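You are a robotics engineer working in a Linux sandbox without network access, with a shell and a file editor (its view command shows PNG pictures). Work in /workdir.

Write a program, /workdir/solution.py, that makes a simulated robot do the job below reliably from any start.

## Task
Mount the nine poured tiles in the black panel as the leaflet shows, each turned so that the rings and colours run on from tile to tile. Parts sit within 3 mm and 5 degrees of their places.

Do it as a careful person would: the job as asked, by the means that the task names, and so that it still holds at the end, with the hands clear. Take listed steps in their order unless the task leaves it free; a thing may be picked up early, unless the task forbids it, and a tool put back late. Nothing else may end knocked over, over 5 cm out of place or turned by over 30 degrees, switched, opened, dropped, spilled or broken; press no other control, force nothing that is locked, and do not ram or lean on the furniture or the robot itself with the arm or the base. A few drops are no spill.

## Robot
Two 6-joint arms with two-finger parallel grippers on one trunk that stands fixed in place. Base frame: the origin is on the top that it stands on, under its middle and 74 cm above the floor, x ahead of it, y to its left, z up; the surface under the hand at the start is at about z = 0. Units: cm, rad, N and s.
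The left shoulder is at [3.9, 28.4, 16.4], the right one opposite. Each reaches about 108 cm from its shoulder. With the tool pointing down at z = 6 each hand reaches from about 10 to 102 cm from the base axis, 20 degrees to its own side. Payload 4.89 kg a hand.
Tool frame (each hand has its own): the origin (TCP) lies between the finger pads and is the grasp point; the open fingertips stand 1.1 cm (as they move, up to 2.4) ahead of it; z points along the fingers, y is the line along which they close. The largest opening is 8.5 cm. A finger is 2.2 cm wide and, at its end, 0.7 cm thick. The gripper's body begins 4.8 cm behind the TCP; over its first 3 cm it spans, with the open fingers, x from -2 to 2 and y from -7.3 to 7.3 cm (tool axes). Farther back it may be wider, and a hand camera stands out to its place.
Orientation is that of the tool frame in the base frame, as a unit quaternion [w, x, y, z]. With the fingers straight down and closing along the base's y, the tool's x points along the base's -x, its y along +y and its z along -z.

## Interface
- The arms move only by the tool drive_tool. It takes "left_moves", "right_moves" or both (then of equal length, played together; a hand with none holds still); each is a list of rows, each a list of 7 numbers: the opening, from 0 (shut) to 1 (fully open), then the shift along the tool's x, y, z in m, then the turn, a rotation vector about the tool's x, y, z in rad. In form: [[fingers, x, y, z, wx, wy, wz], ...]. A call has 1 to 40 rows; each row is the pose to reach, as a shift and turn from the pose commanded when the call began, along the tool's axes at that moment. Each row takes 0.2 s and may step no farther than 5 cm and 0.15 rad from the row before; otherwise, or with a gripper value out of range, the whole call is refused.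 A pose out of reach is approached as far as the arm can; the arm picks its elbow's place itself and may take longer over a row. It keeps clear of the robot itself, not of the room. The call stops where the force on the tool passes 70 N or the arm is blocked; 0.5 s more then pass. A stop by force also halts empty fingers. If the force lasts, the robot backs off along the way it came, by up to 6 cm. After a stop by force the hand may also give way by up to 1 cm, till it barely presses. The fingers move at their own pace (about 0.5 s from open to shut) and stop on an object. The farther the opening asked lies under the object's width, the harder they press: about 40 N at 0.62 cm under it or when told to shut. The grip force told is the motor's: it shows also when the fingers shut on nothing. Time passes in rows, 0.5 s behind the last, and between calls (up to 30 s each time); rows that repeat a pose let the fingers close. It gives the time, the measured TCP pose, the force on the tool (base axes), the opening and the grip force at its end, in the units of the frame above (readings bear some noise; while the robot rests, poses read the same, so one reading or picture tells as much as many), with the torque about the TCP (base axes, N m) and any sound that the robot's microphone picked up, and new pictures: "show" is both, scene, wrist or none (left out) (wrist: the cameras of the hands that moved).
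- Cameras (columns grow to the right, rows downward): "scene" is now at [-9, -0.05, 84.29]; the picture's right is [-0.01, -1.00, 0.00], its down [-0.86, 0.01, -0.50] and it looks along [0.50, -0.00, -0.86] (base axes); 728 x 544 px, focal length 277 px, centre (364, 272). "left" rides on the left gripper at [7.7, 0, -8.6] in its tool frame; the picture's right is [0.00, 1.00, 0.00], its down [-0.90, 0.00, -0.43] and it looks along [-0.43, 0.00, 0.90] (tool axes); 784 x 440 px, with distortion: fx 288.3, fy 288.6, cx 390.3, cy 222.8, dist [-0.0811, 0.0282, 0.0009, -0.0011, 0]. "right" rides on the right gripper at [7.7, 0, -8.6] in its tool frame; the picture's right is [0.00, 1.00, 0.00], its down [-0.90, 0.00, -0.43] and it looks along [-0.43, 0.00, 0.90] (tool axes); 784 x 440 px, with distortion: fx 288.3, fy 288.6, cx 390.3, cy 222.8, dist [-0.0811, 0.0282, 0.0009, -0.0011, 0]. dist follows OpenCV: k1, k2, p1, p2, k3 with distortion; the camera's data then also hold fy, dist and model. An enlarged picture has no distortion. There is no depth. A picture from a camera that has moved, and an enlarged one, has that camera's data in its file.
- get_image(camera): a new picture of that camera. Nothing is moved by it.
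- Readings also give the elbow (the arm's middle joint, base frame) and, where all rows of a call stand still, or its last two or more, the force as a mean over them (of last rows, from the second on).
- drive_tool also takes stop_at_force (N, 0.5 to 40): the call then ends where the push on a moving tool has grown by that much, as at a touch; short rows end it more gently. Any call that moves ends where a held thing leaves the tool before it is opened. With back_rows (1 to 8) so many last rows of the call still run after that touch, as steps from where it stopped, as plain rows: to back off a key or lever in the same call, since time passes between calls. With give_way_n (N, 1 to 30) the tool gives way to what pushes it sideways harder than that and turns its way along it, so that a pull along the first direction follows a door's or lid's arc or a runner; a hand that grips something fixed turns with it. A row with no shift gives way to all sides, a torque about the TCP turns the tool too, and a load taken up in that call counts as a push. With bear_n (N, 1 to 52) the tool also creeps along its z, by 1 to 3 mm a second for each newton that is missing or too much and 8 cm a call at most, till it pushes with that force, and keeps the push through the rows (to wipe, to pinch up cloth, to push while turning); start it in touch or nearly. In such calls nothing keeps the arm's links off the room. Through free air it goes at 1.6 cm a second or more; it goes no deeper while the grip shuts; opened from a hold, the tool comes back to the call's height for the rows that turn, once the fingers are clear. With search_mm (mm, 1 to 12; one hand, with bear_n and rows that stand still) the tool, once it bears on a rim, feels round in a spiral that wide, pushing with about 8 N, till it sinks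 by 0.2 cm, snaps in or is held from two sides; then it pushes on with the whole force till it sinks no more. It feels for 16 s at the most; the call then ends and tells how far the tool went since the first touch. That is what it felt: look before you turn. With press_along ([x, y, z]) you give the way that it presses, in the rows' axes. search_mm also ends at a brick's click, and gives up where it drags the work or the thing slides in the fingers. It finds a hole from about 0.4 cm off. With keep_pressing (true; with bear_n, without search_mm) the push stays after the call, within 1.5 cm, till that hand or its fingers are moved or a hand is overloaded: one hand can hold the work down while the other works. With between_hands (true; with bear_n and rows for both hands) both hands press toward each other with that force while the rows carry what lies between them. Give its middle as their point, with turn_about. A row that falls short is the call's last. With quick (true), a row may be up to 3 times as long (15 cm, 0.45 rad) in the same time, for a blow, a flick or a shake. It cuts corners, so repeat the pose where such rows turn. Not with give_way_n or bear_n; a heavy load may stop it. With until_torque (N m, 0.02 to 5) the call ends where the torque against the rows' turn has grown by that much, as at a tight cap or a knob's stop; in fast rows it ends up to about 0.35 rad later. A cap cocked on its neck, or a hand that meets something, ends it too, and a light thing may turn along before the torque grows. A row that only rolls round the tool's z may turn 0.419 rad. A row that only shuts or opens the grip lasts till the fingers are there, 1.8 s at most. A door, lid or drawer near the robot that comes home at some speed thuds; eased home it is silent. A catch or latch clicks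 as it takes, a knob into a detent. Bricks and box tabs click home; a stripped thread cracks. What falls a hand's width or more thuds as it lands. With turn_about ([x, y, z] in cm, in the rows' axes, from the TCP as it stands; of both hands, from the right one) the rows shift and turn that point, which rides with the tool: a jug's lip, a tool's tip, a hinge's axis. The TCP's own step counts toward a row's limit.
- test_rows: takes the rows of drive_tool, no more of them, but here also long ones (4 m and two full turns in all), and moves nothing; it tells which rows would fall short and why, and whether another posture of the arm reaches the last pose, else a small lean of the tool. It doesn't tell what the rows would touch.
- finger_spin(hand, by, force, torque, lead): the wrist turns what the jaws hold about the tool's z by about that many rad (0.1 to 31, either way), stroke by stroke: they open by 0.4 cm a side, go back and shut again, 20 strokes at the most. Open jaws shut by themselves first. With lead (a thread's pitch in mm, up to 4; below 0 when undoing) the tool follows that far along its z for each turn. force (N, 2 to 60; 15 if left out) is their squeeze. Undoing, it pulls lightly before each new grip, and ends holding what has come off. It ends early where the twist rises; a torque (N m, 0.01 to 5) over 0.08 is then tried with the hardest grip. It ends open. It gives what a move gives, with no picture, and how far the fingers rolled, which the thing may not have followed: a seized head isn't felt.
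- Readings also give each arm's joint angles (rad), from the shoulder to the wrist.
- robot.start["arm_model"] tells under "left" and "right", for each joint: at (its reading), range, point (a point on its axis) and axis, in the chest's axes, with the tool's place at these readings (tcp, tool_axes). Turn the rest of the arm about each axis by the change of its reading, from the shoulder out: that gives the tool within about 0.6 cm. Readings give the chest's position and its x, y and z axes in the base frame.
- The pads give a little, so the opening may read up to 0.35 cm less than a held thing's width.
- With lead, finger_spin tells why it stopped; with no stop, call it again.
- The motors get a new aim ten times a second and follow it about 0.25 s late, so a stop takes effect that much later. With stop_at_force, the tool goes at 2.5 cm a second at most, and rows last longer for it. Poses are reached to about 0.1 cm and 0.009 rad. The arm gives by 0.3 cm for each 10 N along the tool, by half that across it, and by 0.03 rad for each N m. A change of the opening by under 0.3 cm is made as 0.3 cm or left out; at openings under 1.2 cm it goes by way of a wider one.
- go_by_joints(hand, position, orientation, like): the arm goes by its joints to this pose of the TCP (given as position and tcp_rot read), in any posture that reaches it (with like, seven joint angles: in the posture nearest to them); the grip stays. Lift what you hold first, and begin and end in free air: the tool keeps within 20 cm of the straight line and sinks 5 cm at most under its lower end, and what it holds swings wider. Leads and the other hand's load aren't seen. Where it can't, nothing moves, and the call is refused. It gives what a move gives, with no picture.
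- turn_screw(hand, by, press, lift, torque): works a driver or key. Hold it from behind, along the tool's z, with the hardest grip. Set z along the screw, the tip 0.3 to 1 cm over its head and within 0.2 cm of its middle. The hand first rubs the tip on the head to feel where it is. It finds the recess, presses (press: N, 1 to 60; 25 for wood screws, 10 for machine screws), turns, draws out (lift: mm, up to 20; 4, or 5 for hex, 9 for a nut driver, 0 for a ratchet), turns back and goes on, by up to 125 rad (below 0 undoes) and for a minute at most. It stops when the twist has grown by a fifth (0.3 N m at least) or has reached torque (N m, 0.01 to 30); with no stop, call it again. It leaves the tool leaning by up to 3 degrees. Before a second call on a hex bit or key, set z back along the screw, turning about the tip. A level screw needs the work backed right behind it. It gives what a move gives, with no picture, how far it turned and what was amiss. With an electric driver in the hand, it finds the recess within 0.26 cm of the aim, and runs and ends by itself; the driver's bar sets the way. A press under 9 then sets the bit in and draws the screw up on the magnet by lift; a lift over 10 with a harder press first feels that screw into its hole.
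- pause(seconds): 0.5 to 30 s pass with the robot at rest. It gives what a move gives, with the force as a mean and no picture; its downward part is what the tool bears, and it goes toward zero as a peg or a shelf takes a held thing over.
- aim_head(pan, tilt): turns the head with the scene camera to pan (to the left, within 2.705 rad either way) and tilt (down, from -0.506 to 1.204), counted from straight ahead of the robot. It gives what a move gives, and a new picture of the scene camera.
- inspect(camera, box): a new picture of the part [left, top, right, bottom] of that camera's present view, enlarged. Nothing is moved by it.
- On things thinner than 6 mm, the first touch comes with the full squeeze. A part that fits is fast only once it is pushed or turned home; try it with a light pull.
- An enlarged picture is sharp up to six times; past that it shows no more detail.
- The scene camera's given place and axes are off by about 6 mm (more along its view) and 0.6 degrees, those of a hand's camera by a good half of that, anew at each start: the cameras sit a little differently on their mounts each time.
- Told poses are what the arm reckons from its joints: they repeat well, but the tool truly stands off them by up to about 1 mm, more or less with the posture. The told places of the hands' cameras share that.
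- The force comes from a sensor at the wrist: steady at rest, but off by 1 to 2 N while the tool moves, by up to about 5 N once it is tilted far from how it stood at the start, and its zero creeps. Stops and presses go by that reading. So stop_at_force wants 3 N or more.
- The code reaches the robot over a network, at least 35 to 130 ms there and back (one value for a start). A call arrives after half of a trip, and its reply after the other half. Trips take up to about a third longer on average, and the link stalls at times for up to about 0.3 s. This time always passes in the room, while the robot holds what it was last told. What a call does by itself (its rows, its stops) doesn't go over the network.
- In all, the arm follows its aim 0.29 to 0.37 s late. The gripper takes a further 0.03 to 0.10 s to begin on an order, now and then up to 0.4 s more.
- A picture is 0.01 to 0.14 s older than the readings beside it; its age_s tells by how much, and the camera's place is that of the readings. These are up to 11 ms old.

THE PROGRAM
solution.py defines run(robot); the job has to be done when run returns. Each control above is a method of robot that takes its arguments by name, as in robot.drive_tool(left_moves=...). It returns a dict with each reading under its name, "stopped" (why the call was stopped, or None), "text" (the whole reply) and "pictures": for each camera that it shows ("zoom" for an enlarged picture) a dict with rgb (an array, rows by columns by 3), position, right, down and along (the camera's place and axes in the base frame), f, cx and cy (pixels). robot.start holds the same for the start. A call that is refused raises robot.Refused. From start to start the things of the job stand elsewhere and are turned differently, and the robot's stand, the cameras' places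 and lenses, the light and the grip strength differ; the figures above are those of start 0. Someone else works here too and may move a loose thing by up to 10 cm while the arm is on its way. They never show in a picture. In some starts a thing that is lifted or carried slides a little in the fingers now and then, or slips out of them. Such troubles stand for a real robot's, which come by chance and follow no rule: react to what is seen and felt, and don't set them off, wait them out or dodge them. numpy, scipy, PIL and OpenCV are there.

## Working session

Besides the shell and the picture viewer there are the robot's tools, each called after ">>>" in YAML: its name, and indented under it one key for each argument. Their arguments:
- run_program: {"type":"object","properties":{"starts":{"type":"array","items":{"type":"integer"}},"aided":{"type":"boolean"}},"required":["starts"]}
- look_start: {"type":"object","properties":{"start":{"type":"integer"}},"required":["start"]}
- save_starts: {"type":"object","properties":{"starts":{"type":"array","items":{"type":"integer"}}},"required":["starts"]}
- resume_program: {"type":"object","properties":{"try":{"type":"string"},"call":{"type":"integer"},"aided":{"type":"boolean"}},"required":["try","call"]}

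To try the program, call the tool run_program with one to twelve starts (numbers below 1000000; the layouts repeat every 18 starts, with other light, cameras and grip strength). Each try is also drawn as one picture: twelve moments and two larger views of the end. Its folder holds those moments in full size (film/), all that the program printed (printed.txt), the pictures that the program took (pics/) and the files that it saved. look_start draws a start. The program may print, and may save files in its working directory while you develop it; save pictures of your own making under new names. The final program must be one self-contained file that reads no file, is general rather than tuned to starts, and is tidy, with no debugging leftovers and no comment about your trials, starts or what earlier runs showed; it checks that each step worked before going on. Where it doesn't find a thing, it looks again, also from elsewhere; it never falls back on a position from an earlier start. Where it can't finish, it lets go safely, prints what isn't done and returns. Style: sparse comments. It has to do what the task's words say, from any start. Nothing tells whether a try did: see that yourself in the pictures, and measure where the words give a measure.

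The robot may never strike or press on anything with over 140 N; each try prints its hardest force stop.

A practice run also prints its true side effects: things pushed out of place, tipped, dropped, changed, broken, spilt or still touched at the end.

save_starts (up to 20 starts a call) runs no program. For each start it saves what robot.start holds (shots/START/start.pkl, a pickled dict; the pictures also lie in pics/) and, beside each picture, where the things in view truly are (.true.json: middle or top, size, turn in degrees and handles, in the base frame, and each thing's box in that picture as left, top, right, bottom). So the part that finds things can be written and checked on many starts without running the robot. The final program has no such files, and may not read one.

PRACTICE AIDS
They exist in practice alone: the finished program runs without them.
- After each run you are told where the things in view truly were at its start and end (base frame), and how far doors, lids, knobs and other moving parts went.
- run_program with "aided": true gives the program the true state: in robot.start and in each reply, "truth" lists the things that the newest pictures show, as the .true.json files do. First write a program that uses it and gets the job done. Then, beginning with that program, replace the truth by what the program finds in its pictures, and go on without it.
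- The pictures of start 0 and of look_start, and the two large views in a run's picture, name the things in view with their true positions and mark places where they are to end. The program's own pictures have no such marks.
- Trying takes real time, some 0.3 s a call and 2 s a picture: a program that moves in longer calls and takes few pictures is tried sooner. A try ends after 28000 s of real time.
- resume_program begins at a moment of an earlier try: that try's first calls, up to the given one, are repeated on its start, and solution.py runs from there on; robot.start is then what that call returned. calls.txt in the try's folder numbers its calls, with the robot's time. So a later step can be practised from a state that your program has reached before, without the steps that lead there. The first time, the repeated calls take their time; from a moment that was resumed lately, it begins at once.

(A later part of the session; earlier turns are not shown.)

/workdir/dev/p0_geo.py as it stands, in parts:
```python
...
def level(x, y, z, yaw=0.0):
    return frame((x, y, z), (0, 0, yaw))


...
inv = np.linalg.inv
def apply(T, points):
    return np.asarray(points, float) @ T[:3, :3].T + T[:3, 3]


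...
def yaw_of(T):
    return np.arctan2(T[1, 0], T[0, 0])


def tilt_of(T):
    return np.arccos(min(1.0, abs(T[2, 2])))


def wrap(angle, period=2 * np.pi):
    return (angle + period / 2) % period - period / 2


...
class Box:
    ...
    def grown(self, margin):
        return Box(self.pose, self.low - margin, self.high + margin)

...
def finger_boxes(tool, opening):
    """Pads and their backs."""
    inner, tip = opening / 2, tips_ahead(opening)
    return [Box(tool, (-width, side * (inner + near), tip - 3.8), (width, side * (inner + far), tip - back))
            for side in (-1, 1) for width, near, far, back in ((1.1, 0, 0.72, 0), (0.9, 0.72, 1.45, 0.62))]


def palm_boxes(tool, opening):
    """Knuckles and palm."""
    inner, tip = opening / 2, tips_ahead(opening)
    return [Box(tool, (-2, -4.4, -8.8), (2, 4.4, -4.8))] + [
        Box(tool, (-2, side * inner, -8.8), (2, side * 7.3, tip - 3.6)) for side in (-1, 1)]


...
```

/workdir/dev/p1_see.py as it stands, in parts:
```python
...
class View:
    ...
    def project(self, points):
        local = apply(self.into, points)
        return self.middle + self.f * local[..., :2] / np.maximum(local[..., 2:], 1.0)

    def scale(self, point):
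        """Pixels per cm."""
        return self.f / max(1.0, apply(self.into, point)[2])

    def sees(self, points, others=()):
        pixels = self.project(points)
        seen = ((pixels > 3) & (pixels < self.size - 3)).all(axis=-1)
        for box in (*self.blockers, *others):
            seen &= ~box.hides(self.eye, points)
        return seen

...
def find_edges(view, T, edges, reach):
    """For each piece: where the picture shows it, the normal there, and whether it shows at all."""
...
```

>>> run_program:
  starts: [0]
  aided: true

```text
start 0: the program ran to its end; ended at 2096 s after 1386 calls; force stops 0; side effects: none; picture: runs/011_start0/film.png
truly, at the start (base frame, cm): mounting panel middle [33.9, -0.8, 1.5], turned 174.0 degrees; blue poured tile middle [19.1, 21.0, 1.4], turned -72.0 degrees; purple poured tile middle [43.7, -25.8, 1.4], turned 106.0 degrees; pink poured tile middle [28.3, 27.1, 1.4], turned -25.0 degrees; teal poured tile middle [41.1, -17.2, 1.4], turned -174.0 degrees; white poured tile middle [20.9, -18.9, 1.4], turned -127.0 degrees; red poured tile middle [44.1, 16.9, 1.4], turned -125.0 degrees; green poured tile middle [16.0, -30.2, 1.1], turned -4.0 degrees; yellow poured tile middle [30.1, 16.2, 1.4], turned 97.0 degrees; orange poured tile middle [31.6, -22.7, 1.4], turned 109.0 degrees; leaflet middle [62.8, -1.0, 13.3], turned -90.0 degrees; tile work board middle [32.8, -0.6, 0.3], turned -86.0 degrees
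truly, at the end (base frame, cm): mounting panel middle [33.9, -0.8, 1.5], turned 174.0 degrees; blue poured tile middle [40.9, 4.9, 2.6], turned -97.0 degrees; purple poured tile middle [41.6, -1.6, 2.9], turned -96.0 degrees; pink poured tile middle [39.5, -7.8, 2.6], turned -96.0 degrees; teal poured tile middle [34.6, 5.6, 2.6], turned -96.0 degrees; white poured tile middle [33.9, -0.8, 2.6], turned -97.0 degrees; red poured tile middle [33.1, -7.2, 2.6], turned -96.0 degrees; green poured tile middle [28.2, 6.3, 2.6], turned -96.0 degrees; yellow poured tile middle [33.8, 17.3, 1.4], turned 100.0 degrees; orange poured tile middle [26.9, -6.4, 2.6], turned -96.0 degrees
truly, parts that move: teal mailer left inner wall turns from 90 (shut) to 0 (open) degrees: 0 at the start, 0 to 0 on the way, 0 at the end; teal mailer left wall top turns from 90 (shut) to 0 (open) degrees: 0 at the start, 0 to 0 on the way, 0 at the end
nd (1 is at the shoulder); short by 0.7 cm and 0.
[ 2023 #1349]   no way: left hand would fall short: row 8, 9, 10 (row 8: joint 6 at its end (1 is at the shoulder); short by 0.2 cm an
[ 2023 #1350]   no way: left hand would fall short: row 8, 9, 10 (row 8: joint 6 at its end (1 is at the shoulder); short by 0.2 cm an
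[ 2023 #1351]   no way: left hand would fall short: row 8, 9, 10 (row 8: joint 6 at its end (1 is at the shoulder); short by 0.2 cm an
[ 2023 #1352]   no way: left hand would fall short: row 8, 9, 10 (row 8: joint 6 at its end (1 is at the shoulder); short by 0.2 cm an
the yellow tile cannot be lined up with its pocket
[ 2031 #1355]   guarded None z 5.23 F [0.0, -0.2, 0.5] w 5.0
[ 2036 #1356]   guarded stopped in row 22 (left hand): the force on the tool changed z 3.4 F [-0.4, -1.0, 1.6] w 5.0
[ 2038 #1357] set aside yellow [33.77 17.34  3.39]
no hand can get at the purple tile
no hand can get at the purple tile
no hand can get at the purple tile
no hand can get at the purple tile
no hand can get at the purple tile
no hand can get at the purple tile
no hand can get at the purple tile
no hand can get at the purple tile
[ 2040 #1359] plan teal left open 6.4 cost 0.46 roll 0.18 held [-0.   -0.    1.34] lean [ 0.    0.01 -0.  ] way 2
[ 2056 #1361] look teal err(0.01 0.05 -0.04 yaw 0.2 tilt 0.4/0) {'teal': 0.94} agree 1.00
[ 2056 #1362] plan teal left open 6.4 cost 0.42 roll 0.18 held [0.   0.   1.34] lean [ 0.    0.01 -0.  ] way 1
[ 2065 #1365]   guarded None z 3.4 F [-0.1, -0.6, 0.5] w 6.4
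[ 2071 #1370]   held [0.03 0.01 1.33] [-0.43  0.42  0.2 ] like 0.84 agree 0.94 err(0.03 0.00 -0.04 yaw -0.1 tilt 0.3/0) w 5.0
[ 2071 #1370]   panel err(-0.03 0.03 0.03 yaw -0.2 tilt 0.0/0) agree 1.00
[ 2072 #1373]   held [0.05 0.03 1.31] [ 0.25  0.43 -0.11] like 0.84 agree 0.88 err(0.02 0.04 -0.00 yaw -0.4 tilt 0.8/0) w 5.0
[ 2072 #1373]   panel err(-0.05 0.06 -0.01 yaw -0.2 tilt 0.0/0) agree 0.81
[ 2076 #1375]   guarded None z 4.92 F [-0.4, -0.4, 0.0] w 5.0
[ 2079 #1378]   panel err(-0.06 0.05 0.02 yaw -0.2 tilt 0.0/0) agree 1.00
[ 2079 #1378] CHECK teal True off [-0.02  0.07 -0.03] mis 0.07 like 0.94 agree 1.00 err(-0.01 0.02 -0.02 yaw -0.3 tilt 0.2/0)
[ 2095 #1386] survey ['blue', 'centre', 'green', 'orange', 'pink', 'red', 'teal'] panel err(0.50 1.27 0.31 yaw -0.1 tilt 0.8/0) {'yellow': (np.float64(34.7), np.float64(18.8), np.float32(0.93)), 'purple': (np.float64(43.1), np.float64(-0.3), np.float32(0.96))}
Not mounted: yellow, purple
[ 2095 #1386] cpu 265
```

```bash
cd /workdir; cut -c1-230 runs/011_start0/printed.txt | awk '!/no way/ || c++<12' | head -150
```

```text
[   18 #6] survey [] panel err(0.55 1.27 0.20 yaw -0.2 tilt 0.4/0) {'centre': (np.float64(21.4), np.float64(-17.7), np.float32(0.97)), 'yellow': (np.float64(30.9), np.float64(17.6), np.float32(0.93)), 'purple': (np.float64(44.3), 
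[   52 #20] mount [ 0.19 -0.02  0.27] [0.13 0.04 0.01] miss 0.031 err(-0.02 0.06 0.00 yaw -0.1 tilt 0.0/0)
[   52 #21] plan centre left open 6.4 cost 0.05 roll 0.45 held [ 0.   -0.    1.34] lean [-0.   -0.01 -0.  ] way 4
[   57 #23] look centre err(0.01 0.02 -0.07 yaw 0.1 tilt 0.1/0) {'centre': 0.97, 'green': 0.95} agree 0.84
[   57 #24] plan centre left open 6.4 cost 0.00 roll 0.47 held [0.   0.   1.34] lean [ 0. -0.  0.] way 1
[   66 #27]   guarded None z 3.39 F [0.8, 0.4, 0.2] w 6.44
[   73 #32]   held [0.06 0.05 1.3 ] [-0.53 -0.27  0.32] like 0.82 agree 1.00 err(0.04 0.09 0.04 yaw 0.1 tilt 1.0/1) w 5.0
[   73 #32]   panel err(-0.05 0.07 -0.01 yaw -0.1 tilt 0.1/0) agree 1.00
[   74 #35]   held [0.04 0.04 1.32] [-0.68 -0.15  0.39] like 0.82 agree 1.00 err(-0.05 0.11 -0.02 yaw 0.2 tilt 0.1/1) w 5.0
[   74 #35]   panel err(-0.04 0.07 -0.00 yaw -0.1 tilt 0.1/0) agree 0.99
[   79 #37]   guarded None z 4.64 F [0.3, 0.2, 2.8] w 5.0
[   82 #40]   panel err(-0.03 0.06 0.02 yaw -0.1 tilt 0.1/0) agree 1.00
[   82 #40] CHECK centre True off [ 0.03 -0.02  0.03] mis 0.07 like 0.90 agree 0.94 err(-0.06 0.03 0.05 yaw 0.3 tilt 0.6/0)
[   82 #41] plan yellow left open 6.4 cost 0.01 roll 0.48 held [0.   0.   1.34] lean [ 0.   -0.01  0.  ] way 3
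[   85 #43] look yellow err(-0.01 0.05 -0.07 yaw -0.5 tilt 0.7/0) {'yellow': 0.93, 'pink': 0.98} agree 1.00
[   85 #44] plan yellow left open 6.4 cost 0.00 roll 0.54 held [0.   0.   1.34] lean [ 0.01  0.01 -0.  ] way 1
[   95 #47]   guarded None z 3.34 F [0.2, 0.3, 0.5] w 6.4
[   99 #50]   no way: left hand would fall short: row 5, 6 (row 5: joint 6 at its end (1 is at the shoulder); short by 0.6 cm and 0.
[   99 #51]   no way: left hand would fall short: row 8, 9, 10 (row 8: joint 6 at its end (1 is at the shoulder); short by 0.2 cm an
[   99 #52]   no way: left hand would fall short: row 8, 9, 10 (row 8: joint 6 at its end (1 is at the shoulder); short by 0.2 cm an
[   99 #53]   no way: left hand would fall short: row 8, 9, 10 (row 8: joint 6 at its end (1 is at the shoulder); short by 0.2 cm an
[   99 #54]   no way: left hand would fall short: row 8, 9, 10 (row 8: joint 6 at its end (1 is at the shoulder); short by 0.2 cm an
the yellow tile cannot be lined up with its pocket
[  107 #57]   guarded None z 5.23 F [0.4, -0.1, -0.3] w 5.0
[  112 #58]   guarded stopped in row 22 (left hand): the force on the tool changed z 3.39 F [0.3, -0.3, 0.2] w 5.0
[  114 #59] set aside yellow [33.83 17.4   3.39]
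[  116 #61] plan yellow left open 6.4 cost 0.00 roll 0.54 held [-0.    0.    1.34] lean [ 0.01  0.01 -0.  ] way 1
[  118 #63] look yellow err(-0.02 -0.01 -0.04 yaw -0.3 tilt 0.5/0) {'yellow': 0.93, 'pink': 0.97, 'red': 0.97} agree 0.88
[  118 #64] plan yellow left open 6.4 cost 0.00 roll 0.54 held [0.   0.   1.34] lean [-0.    0.01  0.  ] way 1
[  128 #67]   guarded None z 3.35 F [0.0, -0.3, -0.2] w 6.4
[  132 #70]   no way: left hand would fall short: row 5, 6 (row 5: joint 6 at its end (1 is at the shoulder); short by 0.7 cm and 0.
[  132 #71]   no way: left hand would fall short: row 8, 9, 10 (row 8: joint 6 at its end (1 is at the shoulder); short by 0.2 cm an
[  132 #72]   no way: left hand would fall short: row 8, 9, 10 (row 8: joint 6 at its end (1 is at the shoulder); short by 0.2 cm an
[  132 #73]   no way: left hand would fall short: row 8, 9, 10 (row 8: joint 6 at its end (1 is at the shoulder); short by 0.2 cm an
[  132 #74]   no way: left hand would fall short: row 8, 9, 10 (row 8: joint 6 at its end (1 is at the shoulder); short by 0.2 cm an
the yellow tile cannot be lined up with its pocket
[  140 #77]   guarded None z 5.25 F [0.2, -0.3, 0.0] w 5.0
[  144 #78]   guarded stopped in row 20 (left hand): the force on the tool changed z 3.43 F [1.3, -0.2, 1.0] w 5.0
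[  146 #79] set aside yellow [33.88 17.33  3.42]
[  148 #81] plan yellow left open 6.4 cost 0.00 roll 0.55 held [ 0.   -0.    1.34] lean [ 0.    0.01 -0.  ] way 1
[  150 #83] look yellow err(0.07 0.05 -0.07 yaw -0.3 tilt 0.5/0) {'yellow': 0.93, 'pink': 0.97, 'red': 0.97} agree 0.87
[  150 #84] plan yellow left open 6.4 cost 0.00 roll 0.54 held [0.   0.   1.34] lean [ 0.    0.01 -0.  ] way 1
[  159 #87]   guarded None z 3.4 F [1.0, -0.6, 0.1] w 6.4
[  162 #90]   no way: left hand would fall short: row 5, 6 (row 5: joint 6 at its end (1 is at the shoulder); short by 0.7 cm and 0.
[  162 #91]   no way: left hand would fall short: row 8, 9, 10 (row 8: joint 6 at its end (1 is at the shoulder); short by 0.2 cm an
the yellow tile cannot be lined up with its pocket
[  171 #97]   guarded None z 5.28 F [0.0, -0.4, 0.2] w 5.0
[  176 #98]   guarded stopped in row 22 (left hand): the force on the tool changed z 3.43 F [0.5, 0.5, 0.6] w 5.0
[  177 #99] set aside yellow [33.85 17.41  3.43]
[  179 #101] plan yellow left open 6.4 cost 0.00 roll 0.54 held [0.   0.   1.34] lean [ 0.    0.01 -0.  ] way 1
[  181 #103] look yellow err(-0.01 0.00 -0.04 yaw -0.1 tilt 0.5/0) {'yellow': 0.93, 'pink': 0.97, 'red': 0.97} agree 0.88
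[  181 #104] plan yellow left open 6.4 cost 0.00 roll 0.54 held [0.   0.   1.34] lean [ 0.    0.01 -0.  ] way 1
[  191 #107]   guarded None z 3.37 F [0.4, -0.3, 0.3] w 6.4
the yellow tile cannot be lined up with its pocket
[  203 #117]   guarded None z 5.28 F [0.1, -0.3, -0.3] w 5.0
[  208 #118]   guarded stopped in row 20 (left hand): the force on the tool changed z 3.4 F [0.6, -1.1, -0.1] w 5.0
[  209 #119] set aside yellow [33.88 17.39  3.39]
[  211 #121] plan yellow left open 6.4 cost 0.00 roll 0.54 held [0.   0.   1.34] lean [ 0.    0.01 -0.  ] way 1
[  213 #123] look yellow err(0.05 0.03 -0.07 yaw -0.2 tilt 0.5/0) {'yellow': 0.93, 'pink': 0.97, 'red': 0.98} agree 0.86
[  213 #124] plan yellow left open 6.4 cost 0.00 roll 0.54 held [-0.    0.    1.34] lean [ 0.01  0.01 -0.  ] way 1
[  222 #127]   guarded None z 3.43 F [0.6, -0.4, -0.1] w 6.4
the yellow tile cannot be lined up with its pocket
[  235 #137]   guarded None z 5.19 F [-0.1, -0.8, 0.1] w 5.0
[  239 #138]   guarded stopped in row 20 (left hand): the force on the tool changed z 3.43 F [1.3, -0.7, 0.5] w 5.0
[  241 #139] set aside yellow [33.77 17.41  3.43]
[  243 #141] plan yellow left open 6.4 cost 0.00 roll 0.54 held [0.   0.   1.34] lean [ 0.01  0.01 -0.  ] way 1
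[  246 #143] look yellow err(-0.03 0.01 -0.05 yaw -0.0 tilt 0.5/0) {'yellow': 0.93, 'pink': 0.97, 'red': 0.97} agree 0.87
[  246 #144] plan yellow left open 6.4 cost 0.00 roll 0.55 held [-0.    0.    1.34] lean [ 0.    0.01 -0.  ] way 1
[  254 #147]   guarded None z 3.37 F [1.2, -0.4, 0.6] w 6.4
the yellow tile cannot be lined up with its pocket
[  267 #157]   guarded None z 5.2 F [0.1, -0.7, 0.1] w 5.0
[  272 #158]   guarded stopped in row 22 (left hand): the force on the tool changed z 3.37 F [0.6, -0.2, 1.0] w 5.0
[  273 #159] set aside yellow [33.75 17.41  3.38]
[  275 #161] plan yellow left open 6.4 cost 0.00 roll 0.55 held [-0.    0.    1.34] lean [ 0.    0.01 -0.  ] way 1
[  277 #163] look yellow err(0.06 0.01 -0.04 yaw -0.1 tilt 0.3/0) {'yellow': 0.93, 'pink': 0.97, 'red': 0.97} agree 0.86
[  277 #164] plan yellow left open 6.4 cost 0.00 roll 0.54 held [0.   0.   1.34] lean [ 0.  0. -0.] way 1
[  286 #167]   guarded None z 3.43 F [0.1, -0.2, 0.3] w 6.4
the yellow tile cannot be lined up with its pocket
[  298 #177]   guarded None z 5.21 F [0.0, -0.7, -0.5] w 5.0
[  303 #178]   guarded stopped in row 21 (left hand): the force on the tool changed z 3.43 F [0.9, -0.5, 0.7] w 5.0
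[  305 #179] set aside yellow [33.81 17.37  3.42]
[  306 #181] plan yellow left open 6.4 cost 0.00 roll 0.55 held [-0.    0.    1.34] lean [ 0.  0. -0.] way 1
[  309 #183] look yellow err(0.07 0.09 -0.08 yaw -0.1 tilt 0.3/0) {'yellow': 0.92, 'pink': 0.98, 'red': 0.98} agree 0.86
[  309 #184] plan yellow left open 6.4 cost 0.00 roll 0.55 held [0.   0.   1.34] lean [ 0.    0.01 -0.  ] way 1
[  318 #187]   guarded None z 3.32 F [0.3, -0.4, -0.5] w 6.4
the yellow tile cannot be lined up with its pocket
[  330 #197]   guarded None z 5.19 F [0.5, -0.2, 0.4] w 5.0
[  335 #198]   guarded stopped in row 21 (left hand): the force on the tool changed z 3.35 F [0.4, -0.5, 0.6] w 5.0
[  337 #199] set aside yellow [33.78 17.34  3.34]
[  381 #218] mount [ 0.23 -0.18  0.06] [ 0.07 -0.13  0.09] miss 0.027 err(-0.01 0.02 0.00 yaw -0.0 tilt 0.0/0)
[  381 #219] plan purple right open 6.4 cost 0.02 roll 0.18 held [-0.    0.    1.34] lean [-0.01 -0.01 -0.  ] way 5
[  386 #221] look purple err(0.10 -0.01 -0.05 yaw 0.2 tilt 0.5/0) {'purple': 0.96, 'teal': 0.98} agree 1.00
[  386 #222] plan purple right open 6.4 cost 0.00 roll 0.21 held [0.   0.   1.34] lean [-0.    0.01  0.  ] way 1
[  395 #225]   guarded None z 3.42 F [-0.5, 0.5, -0.5] w 6.4
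[  405 #230]   held [-0.94 -0.09  2.79] [ 0.39 10.17 -0.17] like 0.81 agree 0.69 err(-1.08 0.21 -1.48 yaw -0.1 tilt 10.4/1) w 5.0
[  405 #230]   panel err(-0.05 0.04 -0.01 yaw -0.1 tilt 0.0/0) agree 0.90
[  407 #233]   held [-0.97 -0.2   2.82] [ 0.14 10.99 -0.14] like 0.80 agree 0.67 err(-0.97 0.27 -1.65 yaw 0.4 tilt 0.8/10) w 5.0
[  407 #233]   panel err(0.19 -0.00 -0.07 yaw -0.1 tilt 0.7/0) agree 0.84
[  411 #235]   guarded None z 6.2 F [0.8, 1.0, 0.5] w 5.0
[  414 #238]   panel err(0.18 0.01 0.01 yaw -0.1 tilt 0.1/0) agree 0.74
[  414 #238] CHECK purple False off [ 0.  -6.4 -1. ] mis 6.40 like 0.25 agree 0.74 err(-7.42 0.81 -1.34 yaw 2.9 tilt 0.1/7)
[  416 #240] look purple err(-0.10 -0.04 -0.15 yaw 0.0 tilt 8.0/7) {'purple': 0.98, 'teal': 0.98} agree 0.92
[  416 #241] plan purple right open 6.4 cost 0.73 roll 2.38 held [ 0.   -0.    1.34] lean [ 0.01  0.14 -0.  ] way 2
[  423 #243] look purple err(-0.10 -0.02 -0.09 yaw 0.0 tilt 7.8/7) {'purple': 0.94} agree 1.00
[  423 #244] plan purple right open 6.4 cost 0.50 roll 2.38 held [0.   0.   1.34] lean [ 0.01  0.14 -0.  ] way 1
[  431 #247]   guarded None z 4.92 F [0.8, 0.3, 0.4] w 6.4
[  436 #252]   held [-1.09 -0.05  2.82] [-1.03 10.03  1.11] like 0.82 agree 0.70 err(-1.10 0.16 -1.55 yaw 0.8 tilt 10.1/0) w 5.03
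[  436 #252]   panel err(-0.05 0.03 -0.00 yaw -0.1 tilt 0.1/0) agree 0.88
[  438 #255]   held [-1.04 -0.1   2.68] [-1.37  7.03  1.71] like 0.81 agree 0.81 err(-0.92 0.23 -1.48 yaw 0.4 tilt 3.4/10) w 5.03
[  438 #255]   panel err(-0.05 0.01 0.01 yaw -0.0 tilt 0.1/0) agree 0.72
[  439 #258]   held [-1.03 -0.11  2.64] [-1.18  6.57  1.54] like 0.83 agree 0.78 err(-0.96 0.28 -1.42 yaw 1.2 tilt 0.3/7) w 5.03
[  439 #258]   panel err(-0.05 0.02 0.00 yaw -0.1 tilt 0.1/0) agree 0.83
[  443 #260]   guarded None z 6.03 F [-0.2, 0.3, 0.8] w 5.03
[  446 #263]   panel err(-0.05 0.00 0.01 yaw -0.0 tilt 0.0/0) agree 0.81
[  446 #263] CHECK purple False off [-0.06  0.61  0.21] mis 0.65 like 0.93 agree 0.96 err(-0.07 0.02 -0.02 yaw -0.4 tilt 7.0/6)
[  446 #264] plan purple right open 6.4 cost 0.48 roll 2.42 held [-0.    0.    1.34] lean [ 0.    0.12 -0.  ] way 1
[  448 #266] look purple err(-0.09 0.02 -0.02 yaw -0.4 tilt 7.1/6) {'purple': 0.93} agree 0.98
[  448 #267] plan purple right open 6.4 cost 0.49 roll 2.42 held [0.   0.   1.34] lean [ 0.    0.12 -0.  ] way 1
[  457 #270]   guarded None z 4.86 F [-1.0, 1.0, 0.1] w 6.4
[  462 #275]   held [-1.14 -0.05  2.79] [-1.14 10.32  0.72] like 0.82 agree 0.66 err(-1.11 0.12 -1.48 yaw 0.8 tilt 10.6/1) w 5.0
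[  462 #275]   panel err(-0.05 0.02 -0.01 yaw -0.1 tilt 0.1/0) agree 0.93
[  464 #278]   held [-1.1  -0.09  2.72] [-1.57  9.3   1.26] like 0.80 agree 0.73 err(-0.97 0.24 -1.56 yaw 1.2 tilt 1.2/10) w 5.0
[  464 #278]   panel err(0.11 -0.07 -1.08 yaw -0.2 tilt 8.2/0) agree 0.74
[  465 #281]   held [-0.21 -0.12  1.63] [-1.12  2.57  0.85] like 0.80 agree 0.85 err(-0.30 0.12 -0.41 yaw 0.3 tilt 15.1/17) w 5.0
[  465 #281]   panel err(0.12 -0.03 -0.00 yaw -0.0 tilt 0.0/0) agree 1.00
[  467 #284]   held [-0.22 -0.16  1.59] [-1.01  2.6   1.11] like 0.82 agree 0.88 err(-0.21 0.16 -0.31 yaw 0.3 tilt 0.0/2) w 5.0
[  467 #284]   panel err(0.19 0.08 0.00 yaw -0.6 tilt 0.1/0) agree 0.73
[  471 #286]   guarded stopped in row 10 (right hand): the force on the tool change z 5.06 F [0.0, 0.3, 0.9] w 5.0
[  475 #289]   panel err(0.22 0.07 0.00 yaw -0.7 tilt 0.0/0) agree 0.82
[  475 #289] CHECK purple False off [0.04 0.21 0.22] mis 0.52 like 0.92 agree 0.96 err(-0.02 0.05 -0.03 yaw -0.3 tilt 6.6/6)
[  475 #290] plan purple right open 6.4 cost 0.48 roll 2.39 held [0.   0.   1.34] lean [ 0.    0.11 -0.  ] way 1
[  477 #292] look purple err(-0.05 0.06 -0.04 yaw -0.2 tilt 6.7/6) {'purple': 0.94} agree 0.94
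[  477 #293] plan purple right open 6.4 cost 0.57 roll 2.39 held [ 0.   -0.    1.34] lean [ 0.01  0.12 -0.  ] way 1
[  486 #296]   guarded None z 4.77 F [0.4, 0.6, 0.5] w 6.4
[  492 #301]   held [-1.04 -0.01  2.7 ] [-2.09 10.19  0.32] like 0.83 agree 0.75 err(-1.07 0.13 -1.44 yaw 1.0 tilt 10.3/0) w 5.0
[  492 #301]   panel err(-0.04 0.01 -0.01 yaw -0.1 tilt 0.2/0) agree 0.91
[  493 #304]   held [-1.06 -0.1   2.58] [-1.59  7.25  0.61] like 0.80 agree 0.85 err(-0.98 0.20 -1.50 yaw 1.0 tilt 3.1/10) w 5.0
[  493 #304]   panel err(-0.09 0.03 -0.02 yaw -0.1 tilt 0.2/0) agree 0.66
[  495 #307]   held [-1.1  -0.25  2.76] [-0.72 10.52 -0.27] like 0.82 agree 0.69 err(-0.99 0.37 -1.65 yaw 0.4 tilt 3.2/7) w 5.0
[  495 #307]   panel err(-0.07 0.02 -0.00 yaw -0.0 tilt 0.0/0) agree 0.76
[  496 #310]   held [-1.08 -0.07  2.74] [-1.82  9.89  0.72] like 0.80 agree 0.73 err(-0.93 0.23 -1.66 yaw 0.8 tilt 1.1/10) w 5.0
[  496 #310]   panel err(-0.06 0.02 0.01 yaw -0.0 tilt 0.0/0) agree 0.73
[  501 #312]   guarded None z 6.15 F [-0.2, 0.3, -0.2] w 5.0
[  504 #315]   panel err(-0.05 0.01 0.01 yaw -0.0 tilt 0.1/0) agree 0.72
[  504 #315] CHECK purple False off [ 0.  -6.4 -1. ] mis 6.40 like 0.27 agree 0.72 err(-7.35 0.81 -1.24 yaw 1.0 tilt 0.1/7)
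[  506 #317] look purple err(-0.11 0.04 -0.07 yaw 0.0 tilt 6.7/7) {'purple': 0.98, 'teal': 0.98} agree 0.92
[  506 #318] plan purple right open 6.4 cost 0.66 roll 2.41 held [ 0.   -0.    1.34] lean [ 0.    0.12 -0.  ] way 2
[  512 #320] look purple err(-0.11 0.03 -0.00 yaw -0.0 tilt 7.4/7) {'purple': 0.93} agree 0.98
[  512 #321] plan purple right open 6.4 cost 0.51 roll 2.41 held [0.   0.   1.34] lean [ 0.01  0.13 -0.  ] way 1
[  520 #324]   guarded None z 4.87 F [0.1, 0.8, 0.4] w 6.4
```

View /workdir/runs/011_start0/film.png

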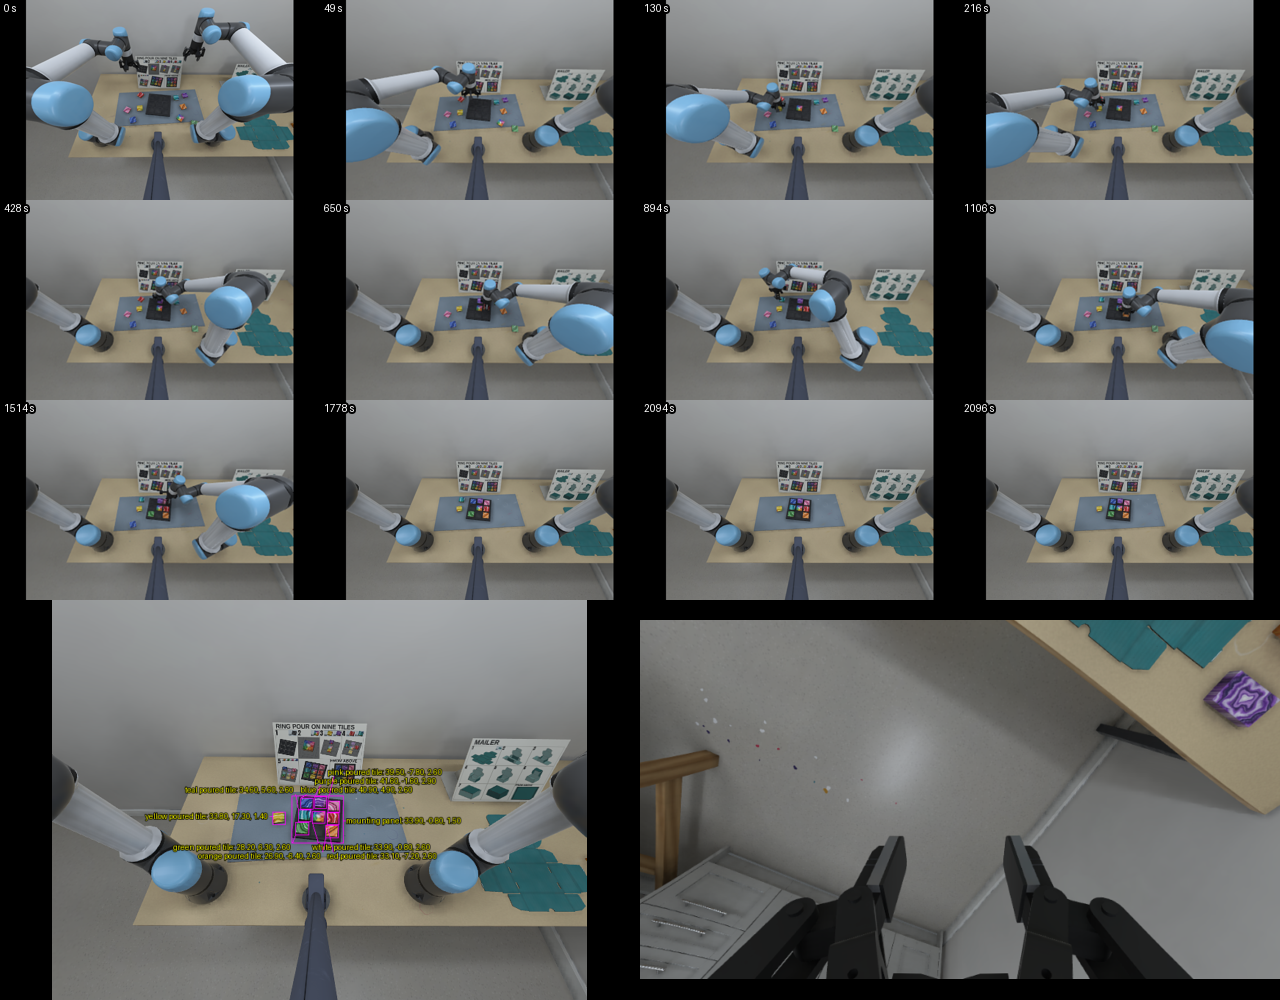

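```bash
cd /workdir/dev; cat > lib2.py <<'EOF'
import pickle, glob, time, sys
exec(open('/workdir/dev/p0_geo.py').read()+open('/workdir/dev/p1_see.py').read()+open('/workdir/dev/p2_arm.py').read()+open('/workdir/dev/p3_job.py').read(), globals())
np.set_printoptions(precision=2, suppress=True, linewidth=170)
def load(run):
    d=pickle.load(open(glob.glob(f'/workdir/runs/{run}*/log.pkl')[0],'rb'))
    return {e['call']:e for e in d['log']}, d['faces']
def view_of(e):
    v=View.__new__(View); v.__dict__.update(e['view']); v.image=cv2.imdecode(e['rgb'],1).astype(np.float32); v.blurred={}
    v.blockers=[] if e['tool'] is None else [b.grown(0.35) for b in finger_boxes(e['tool'],e['width'])+palm_boxes(e['tool'],e['width'])]
    return v
def tname(n): return 'white' if n=='centre' else n
def true_pose(t,top=0.75): return level(t['centre'][0],t['centre'][1],t['foot_top_z'][1] if not t['tilt'] else t['centre'][2]+top,np.radians(t['yaw']))
def err(T,U,period=360): return '%5.2f %5.2f %5.2f yaw %6.1f tilt %4.1f'%(*(T[:3,3]-U[:3,3]),wrap(np.degrees(yaw_of(T)-yaw_of(U)),period),np.degrees(tilt_of(T)))
def draw(v,T,model,others=(),gamma=1,im=None,k=2):
    if im is None:
        im=(255*(v.image/255)**gamma).astype(np.uint8); im=cv2.resize(im,None,fx=k,fy=k,interpolation=cv2.INTER_CUBIC)
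    ed=model(apply(inv(T),v.eye),1/v.scale(T[:3,3])); ed=ed[v.sees(apply(T,ed[:,:2]),others).all(1)]
    sp,n,sh=find_edges(v,T,ed,2); mid=v.project(apply(T,ed[:,:2].mean(1))); r=((mid-sp)*n).sum(1)
    for m,s,q in zip(mid,sh,r): cv2.circle(im,tuple(((m*k-.5)*8).astype(int).tolist()),12,(0,255,0) if s and abs(q)<1.3 else (255,0,0),-1,cv2.LINE_AA,3)
    return im
def save(ims,cols=2,path='/tmp/m.png'):
    ims=[np.clip(i,0,255).astype(np.uint8) for i in ims]
    h,w=max(i.shape[0] for i in ims),max(i.shape[1] for i in ims)
    ims=[np.pad(i,((0,h-i.shape[0]),(0,w-i.shape[1]),(0,0))) for i in ims]
    while len(ims)%cols: ims.append(np.zeros_like(ims[0]))
    cv2.imwrite(path,np.vstack([np.hstack(ims[i:i+cols]) for i in range(0,len(ims),cols)])[...,::-1])
EOF
python3 - <<'EOF'
import sys; sys.path.insert(0,'/workdir/dev')
from lib2 import *
L,F=load('011')
save([view_of(L[c]).image for c in (32,230,233,238)])
st=pickle.load(open('/workdir/shots/0/start.pkl','rb'))
print(st['arm_model']['left']['range'], st['arm_model']['right']['range'])
EOF
grep -n "held" ../runs/011_start0/printed.txt | grep -v plan | awk 'NR>30' | cut -c1-170 | awk 'NR%3==0' | head -50; sed -n 50,51p ../runs/011_start0/calls.txt | cut -c1-600
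```

```text
[[-2.96706, 2.96706], [-1.65806, 1.95477], [0.0, 0.0], [0.03491, 2.86234], [-1.15192, 4.76475], [-2.96706, 2.96706], [-3.05433, 3.05433]] [[-2.96706, 2.96706], [-1.65806, 1.95477], [0.0, 0.0], [0.03491, 2.86234], [-1.15192, 4.76475], [-2.96706, 2.96706], [-3.05433, 3.05433]]
253:[  700 #460]   held [ 0.09 -0.2   1.18] [-1.69 -0.27  0.38] like 0.91 agree 0.97 err(0.15 -0.02 0.09 yaw -0.3 tilt 1.8/3) w 5.0
274:[  766 #498]   held [ 0.04 -0.18  1.26] [-2.51 -0.35  0.87] like 0.91 agree 0.97 err(0.14 -0.05 -0.04 yaw 0.7 tilt 2.5/2) w 5.0
280:[  770 #507]   held [-0.47 -0.12  1.96] [-3.28  5.72  1.18] like 0.90 agree 0.66 err(0.13 0.54 -0.74 yaw 1.4 tilt 5.7/2) w 5.0
293:[  797 #530]   held [-0.99 -0.13  2.79] [-2.5  12.46  1.02] like 0.89 agree 1.00 err(0.26 0.98 -1.49 yaw 1.6 tilt 13.1/2) w 5.0
299:[  802 #539]   held [ 0.05 -0.04  1.29] [-0.71 -0.07  0.35] like 0.93 agree 1.00 err(0.03 0.18 0.03 yaw 0.1 tilt 13.0/13) w 5.0
313:[  840 #564]   held [-0.39 -0.14  1.83] [-3.26  5.22  1.27] like 0.92 agree 1.00 err(0.21 0.43 -0.61 yaw 1.0 tilt 1.1/6) w 5.0
326:[  868 #587]   held [-0.41 -0.14  1.89] [ 4.67  3.98 -3.92] like 0.93 agree 0.62 err(0.16 0.45 -0.69 yaw -4.4 tilt 10.6/12) w 5.0
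340:[  907 #612]   held [ 0.06 -0.17  1.17] [-2.47  0.36  1.06] like 0.90 agree 0.97 err(0.14 -0.02 -0.01 yaw 0.7 tilt 2.5/1) w 5.0
353:[  933 #635]   held [ 0.08 -0.32  1.27] [-0.45 -1.13  0.51] like 0.89 agree 0.97 err(0.26 -0.04 0.04 yaw 0.8 tilt 1.1/0) w 5.0
359:[  937 #644]   held [-1.04 -0.15  2.79] [-1.92 12.27  0.9 ] like 0.89 agree 0.91 err(0.23 1.09 -1.53 yaw 0.4 tilt 13.1/1) w 5.0
373:[  976 #669]   held [-0.45 -0.12  1.92] [-3.5   6.25  0.91] like 0.90 agree 0.81 err(0.15 0.44 -0.61 yaw 1.2 tilt 5.7/2) w 5.0
379:[  980 #678]   held [ 0.1  -0.19  1.08] [-3.55  0.92  1.17] like 0.92 agree 0.97 err(0.13 0.00 0.21 yaw 0.7 tilt 4.6/5) w 5.0
393:[ 1024 #703]   held [-0.4   0.05  2.01] [-22.66  -3.37   7.72] like 0.71 agree 0.28 err(-0.47 -0.01 -0.67 yaw 7.1 tilt 7.8/17) w 5.0
407:[ 1062 #727]   held [-0.6   0.31  2.33] [-41.27  -9.39  13.13] like 0.43 agree 0.36 err(-0.63 -0.07 -1.14 yaw 10.9 tilt 24.0/19) w 5.0
433:[ 1150 #773]   held [-1.    0.47  2.32] [-2.17  4.18  1.  ] like 0.80 agree 0.71 err(-1.04 -0.29 -1.20 yaw 0.6 tilt 1.2/4) w 5.0
447:[ 1184 #798]   held [-0.61  0.04  2.13] [-15.92   2.05   4.75] like 0.72 agree 0.32 err(-0.55 0.12 -0.82 yaw 3.9 tilt 5.6/22) w 5.0
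461:[ 1222 #822]   held [-0.51  0.03  2.03] [-21.1   -2.36   7.37] like 0.76 agree 0.32 err(-0.50 0.10 -0.76 yaw 7.8 tilt 4.9/17) w 5.0
475:[ 1260 #846]   held [-0.89  0.02  2.4 ] [-14.25   5.75   5.95] like 0.80 agree 0.69 err(-0.91 0.03 -1.07 yaw 7.2 tilt 15.2/1) w 5.0
491:[ 1307 #873]   held [0.05 0.02 1.28] [-0.46  0.15 -0.04] like 0.83 agree 0.88 err(0.00 0.06 0.04 yaw -0.1 tilt 0.8/1) w 5.0
504:[ 1365 #903]   held [-0.01 -0.07  1.37] [ 3.05  0.79 -1.5 ] like 0.80 agree 0.97 err(0.04 0.16 -0.14 yaw -1.4 tilt 0.8/3) w 5.0
517:[ 1424 #933]   held [-0.43  0.03  2.03] [-1.43  5.34  0.46] like 0.86 agree 0.75 err(-0.00 -0.48 -0.72 yaw 0.6 tilt 5.6/0) w 5.0
531:[ 1464 #958]   held [-0.    0.06  1.31] [-0.18 -0.07 -0.22] like 0.86 agree 0.91 err(-0.00 0.03 0.05 yaw -0.3 tilt 0.2/1) w 5.0
537:[ 1468 #967]   held [-0.03  0.04  1.31] [-0.51 -0.14 -0.02] like 0.87 agree 0.91 err(-0.02 -0.22 -0.02 yaw -0.3 tilt 13.9/14) w 5.0
551:[ 1507 #992]   held [-0.59  0.02  2.09] [-1.77  6.3   1.14] like 0.87 agree 0.66 err(-0.10 -0.54 -0.77 yaw 1.2 tilt 6.2/1) w 5.0
564:[ 1534 #1015]   held [-0.02 -0.02  1.54] [-0.23 -0.51 -0.13] like 0.86 agree 0.91 err(-0.03 0.03 0.03 yaw 0.0 tilt 0.5/1) w 5.0
570:[ 1539 #1024]   held [-1.1   0.12  3.16] [-1.21 13.08  0.57] like 0.87 agree 0.74 err(-0.07 -1.12 -1.62 yaw 0.3 tilt 13.3/1) w 5.0
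584:[ 1576 #1049]   held [-1.03  0.11  2.76] [-1.61 13.88  0.89] like 0.87 agree 0.78 err(-0.04 -1.07 -1.52 yaw 0.7 tilt 13.6/0) w 5.0
597:[ 1602 #1072]   held [-1.08  0.09  3.24] [-1.86 13.2   0.73] like 0.87 agree 0.91 err(-0.10 -1.07 -1.60 yaw 0.9 tilt 13.5/1) w 5.0
611:[ 1634 #1097]   held [ 0.03 -0.19  1.73] [-0.53  0.7   0.44] like 0.84 agree 0.94 err(0.01 -0.16 -0.06 yaw -0.1 tilt 0.2/0) w 5.0
628:[ 1681 #1128]   held [-0.03  0.    1.35] [ 0.24 -0.06 -0.09] like 0.83 agree 1.00 err(-0.01 -0.04 -0.01 yaw -0.2 tilt 0.4/1) w 5.0
641:[ 1712 #1151]   held [-0.36 -0.09  1.86] [ 0.26  5.16 -0.5 ] like 0.27 agree 0.81 err(0.11 0.40 -0.69 yaw -0.7 tilt 6.0/1) w 5.0
647:[ 1717 #1160]   held [ 0.09 -0.01  1.11] [-0.72  0.09  1.07] like 0.83 agree 0.97 err(0.05 0.07 0.04 yaw 0.8 tilt 5.4/5) w 5.0
781:[ 2071 #1370]   held [0.03 0.01 1.33] [-0.43  0.42  0.2 ] like 0.84 agree 0.94 err(0.03 0.00 -0.04 yaw -0.1 tilt 0.3/0) w 5.0
50 99.0 s test_rows
51 99.1 s test_rows
```

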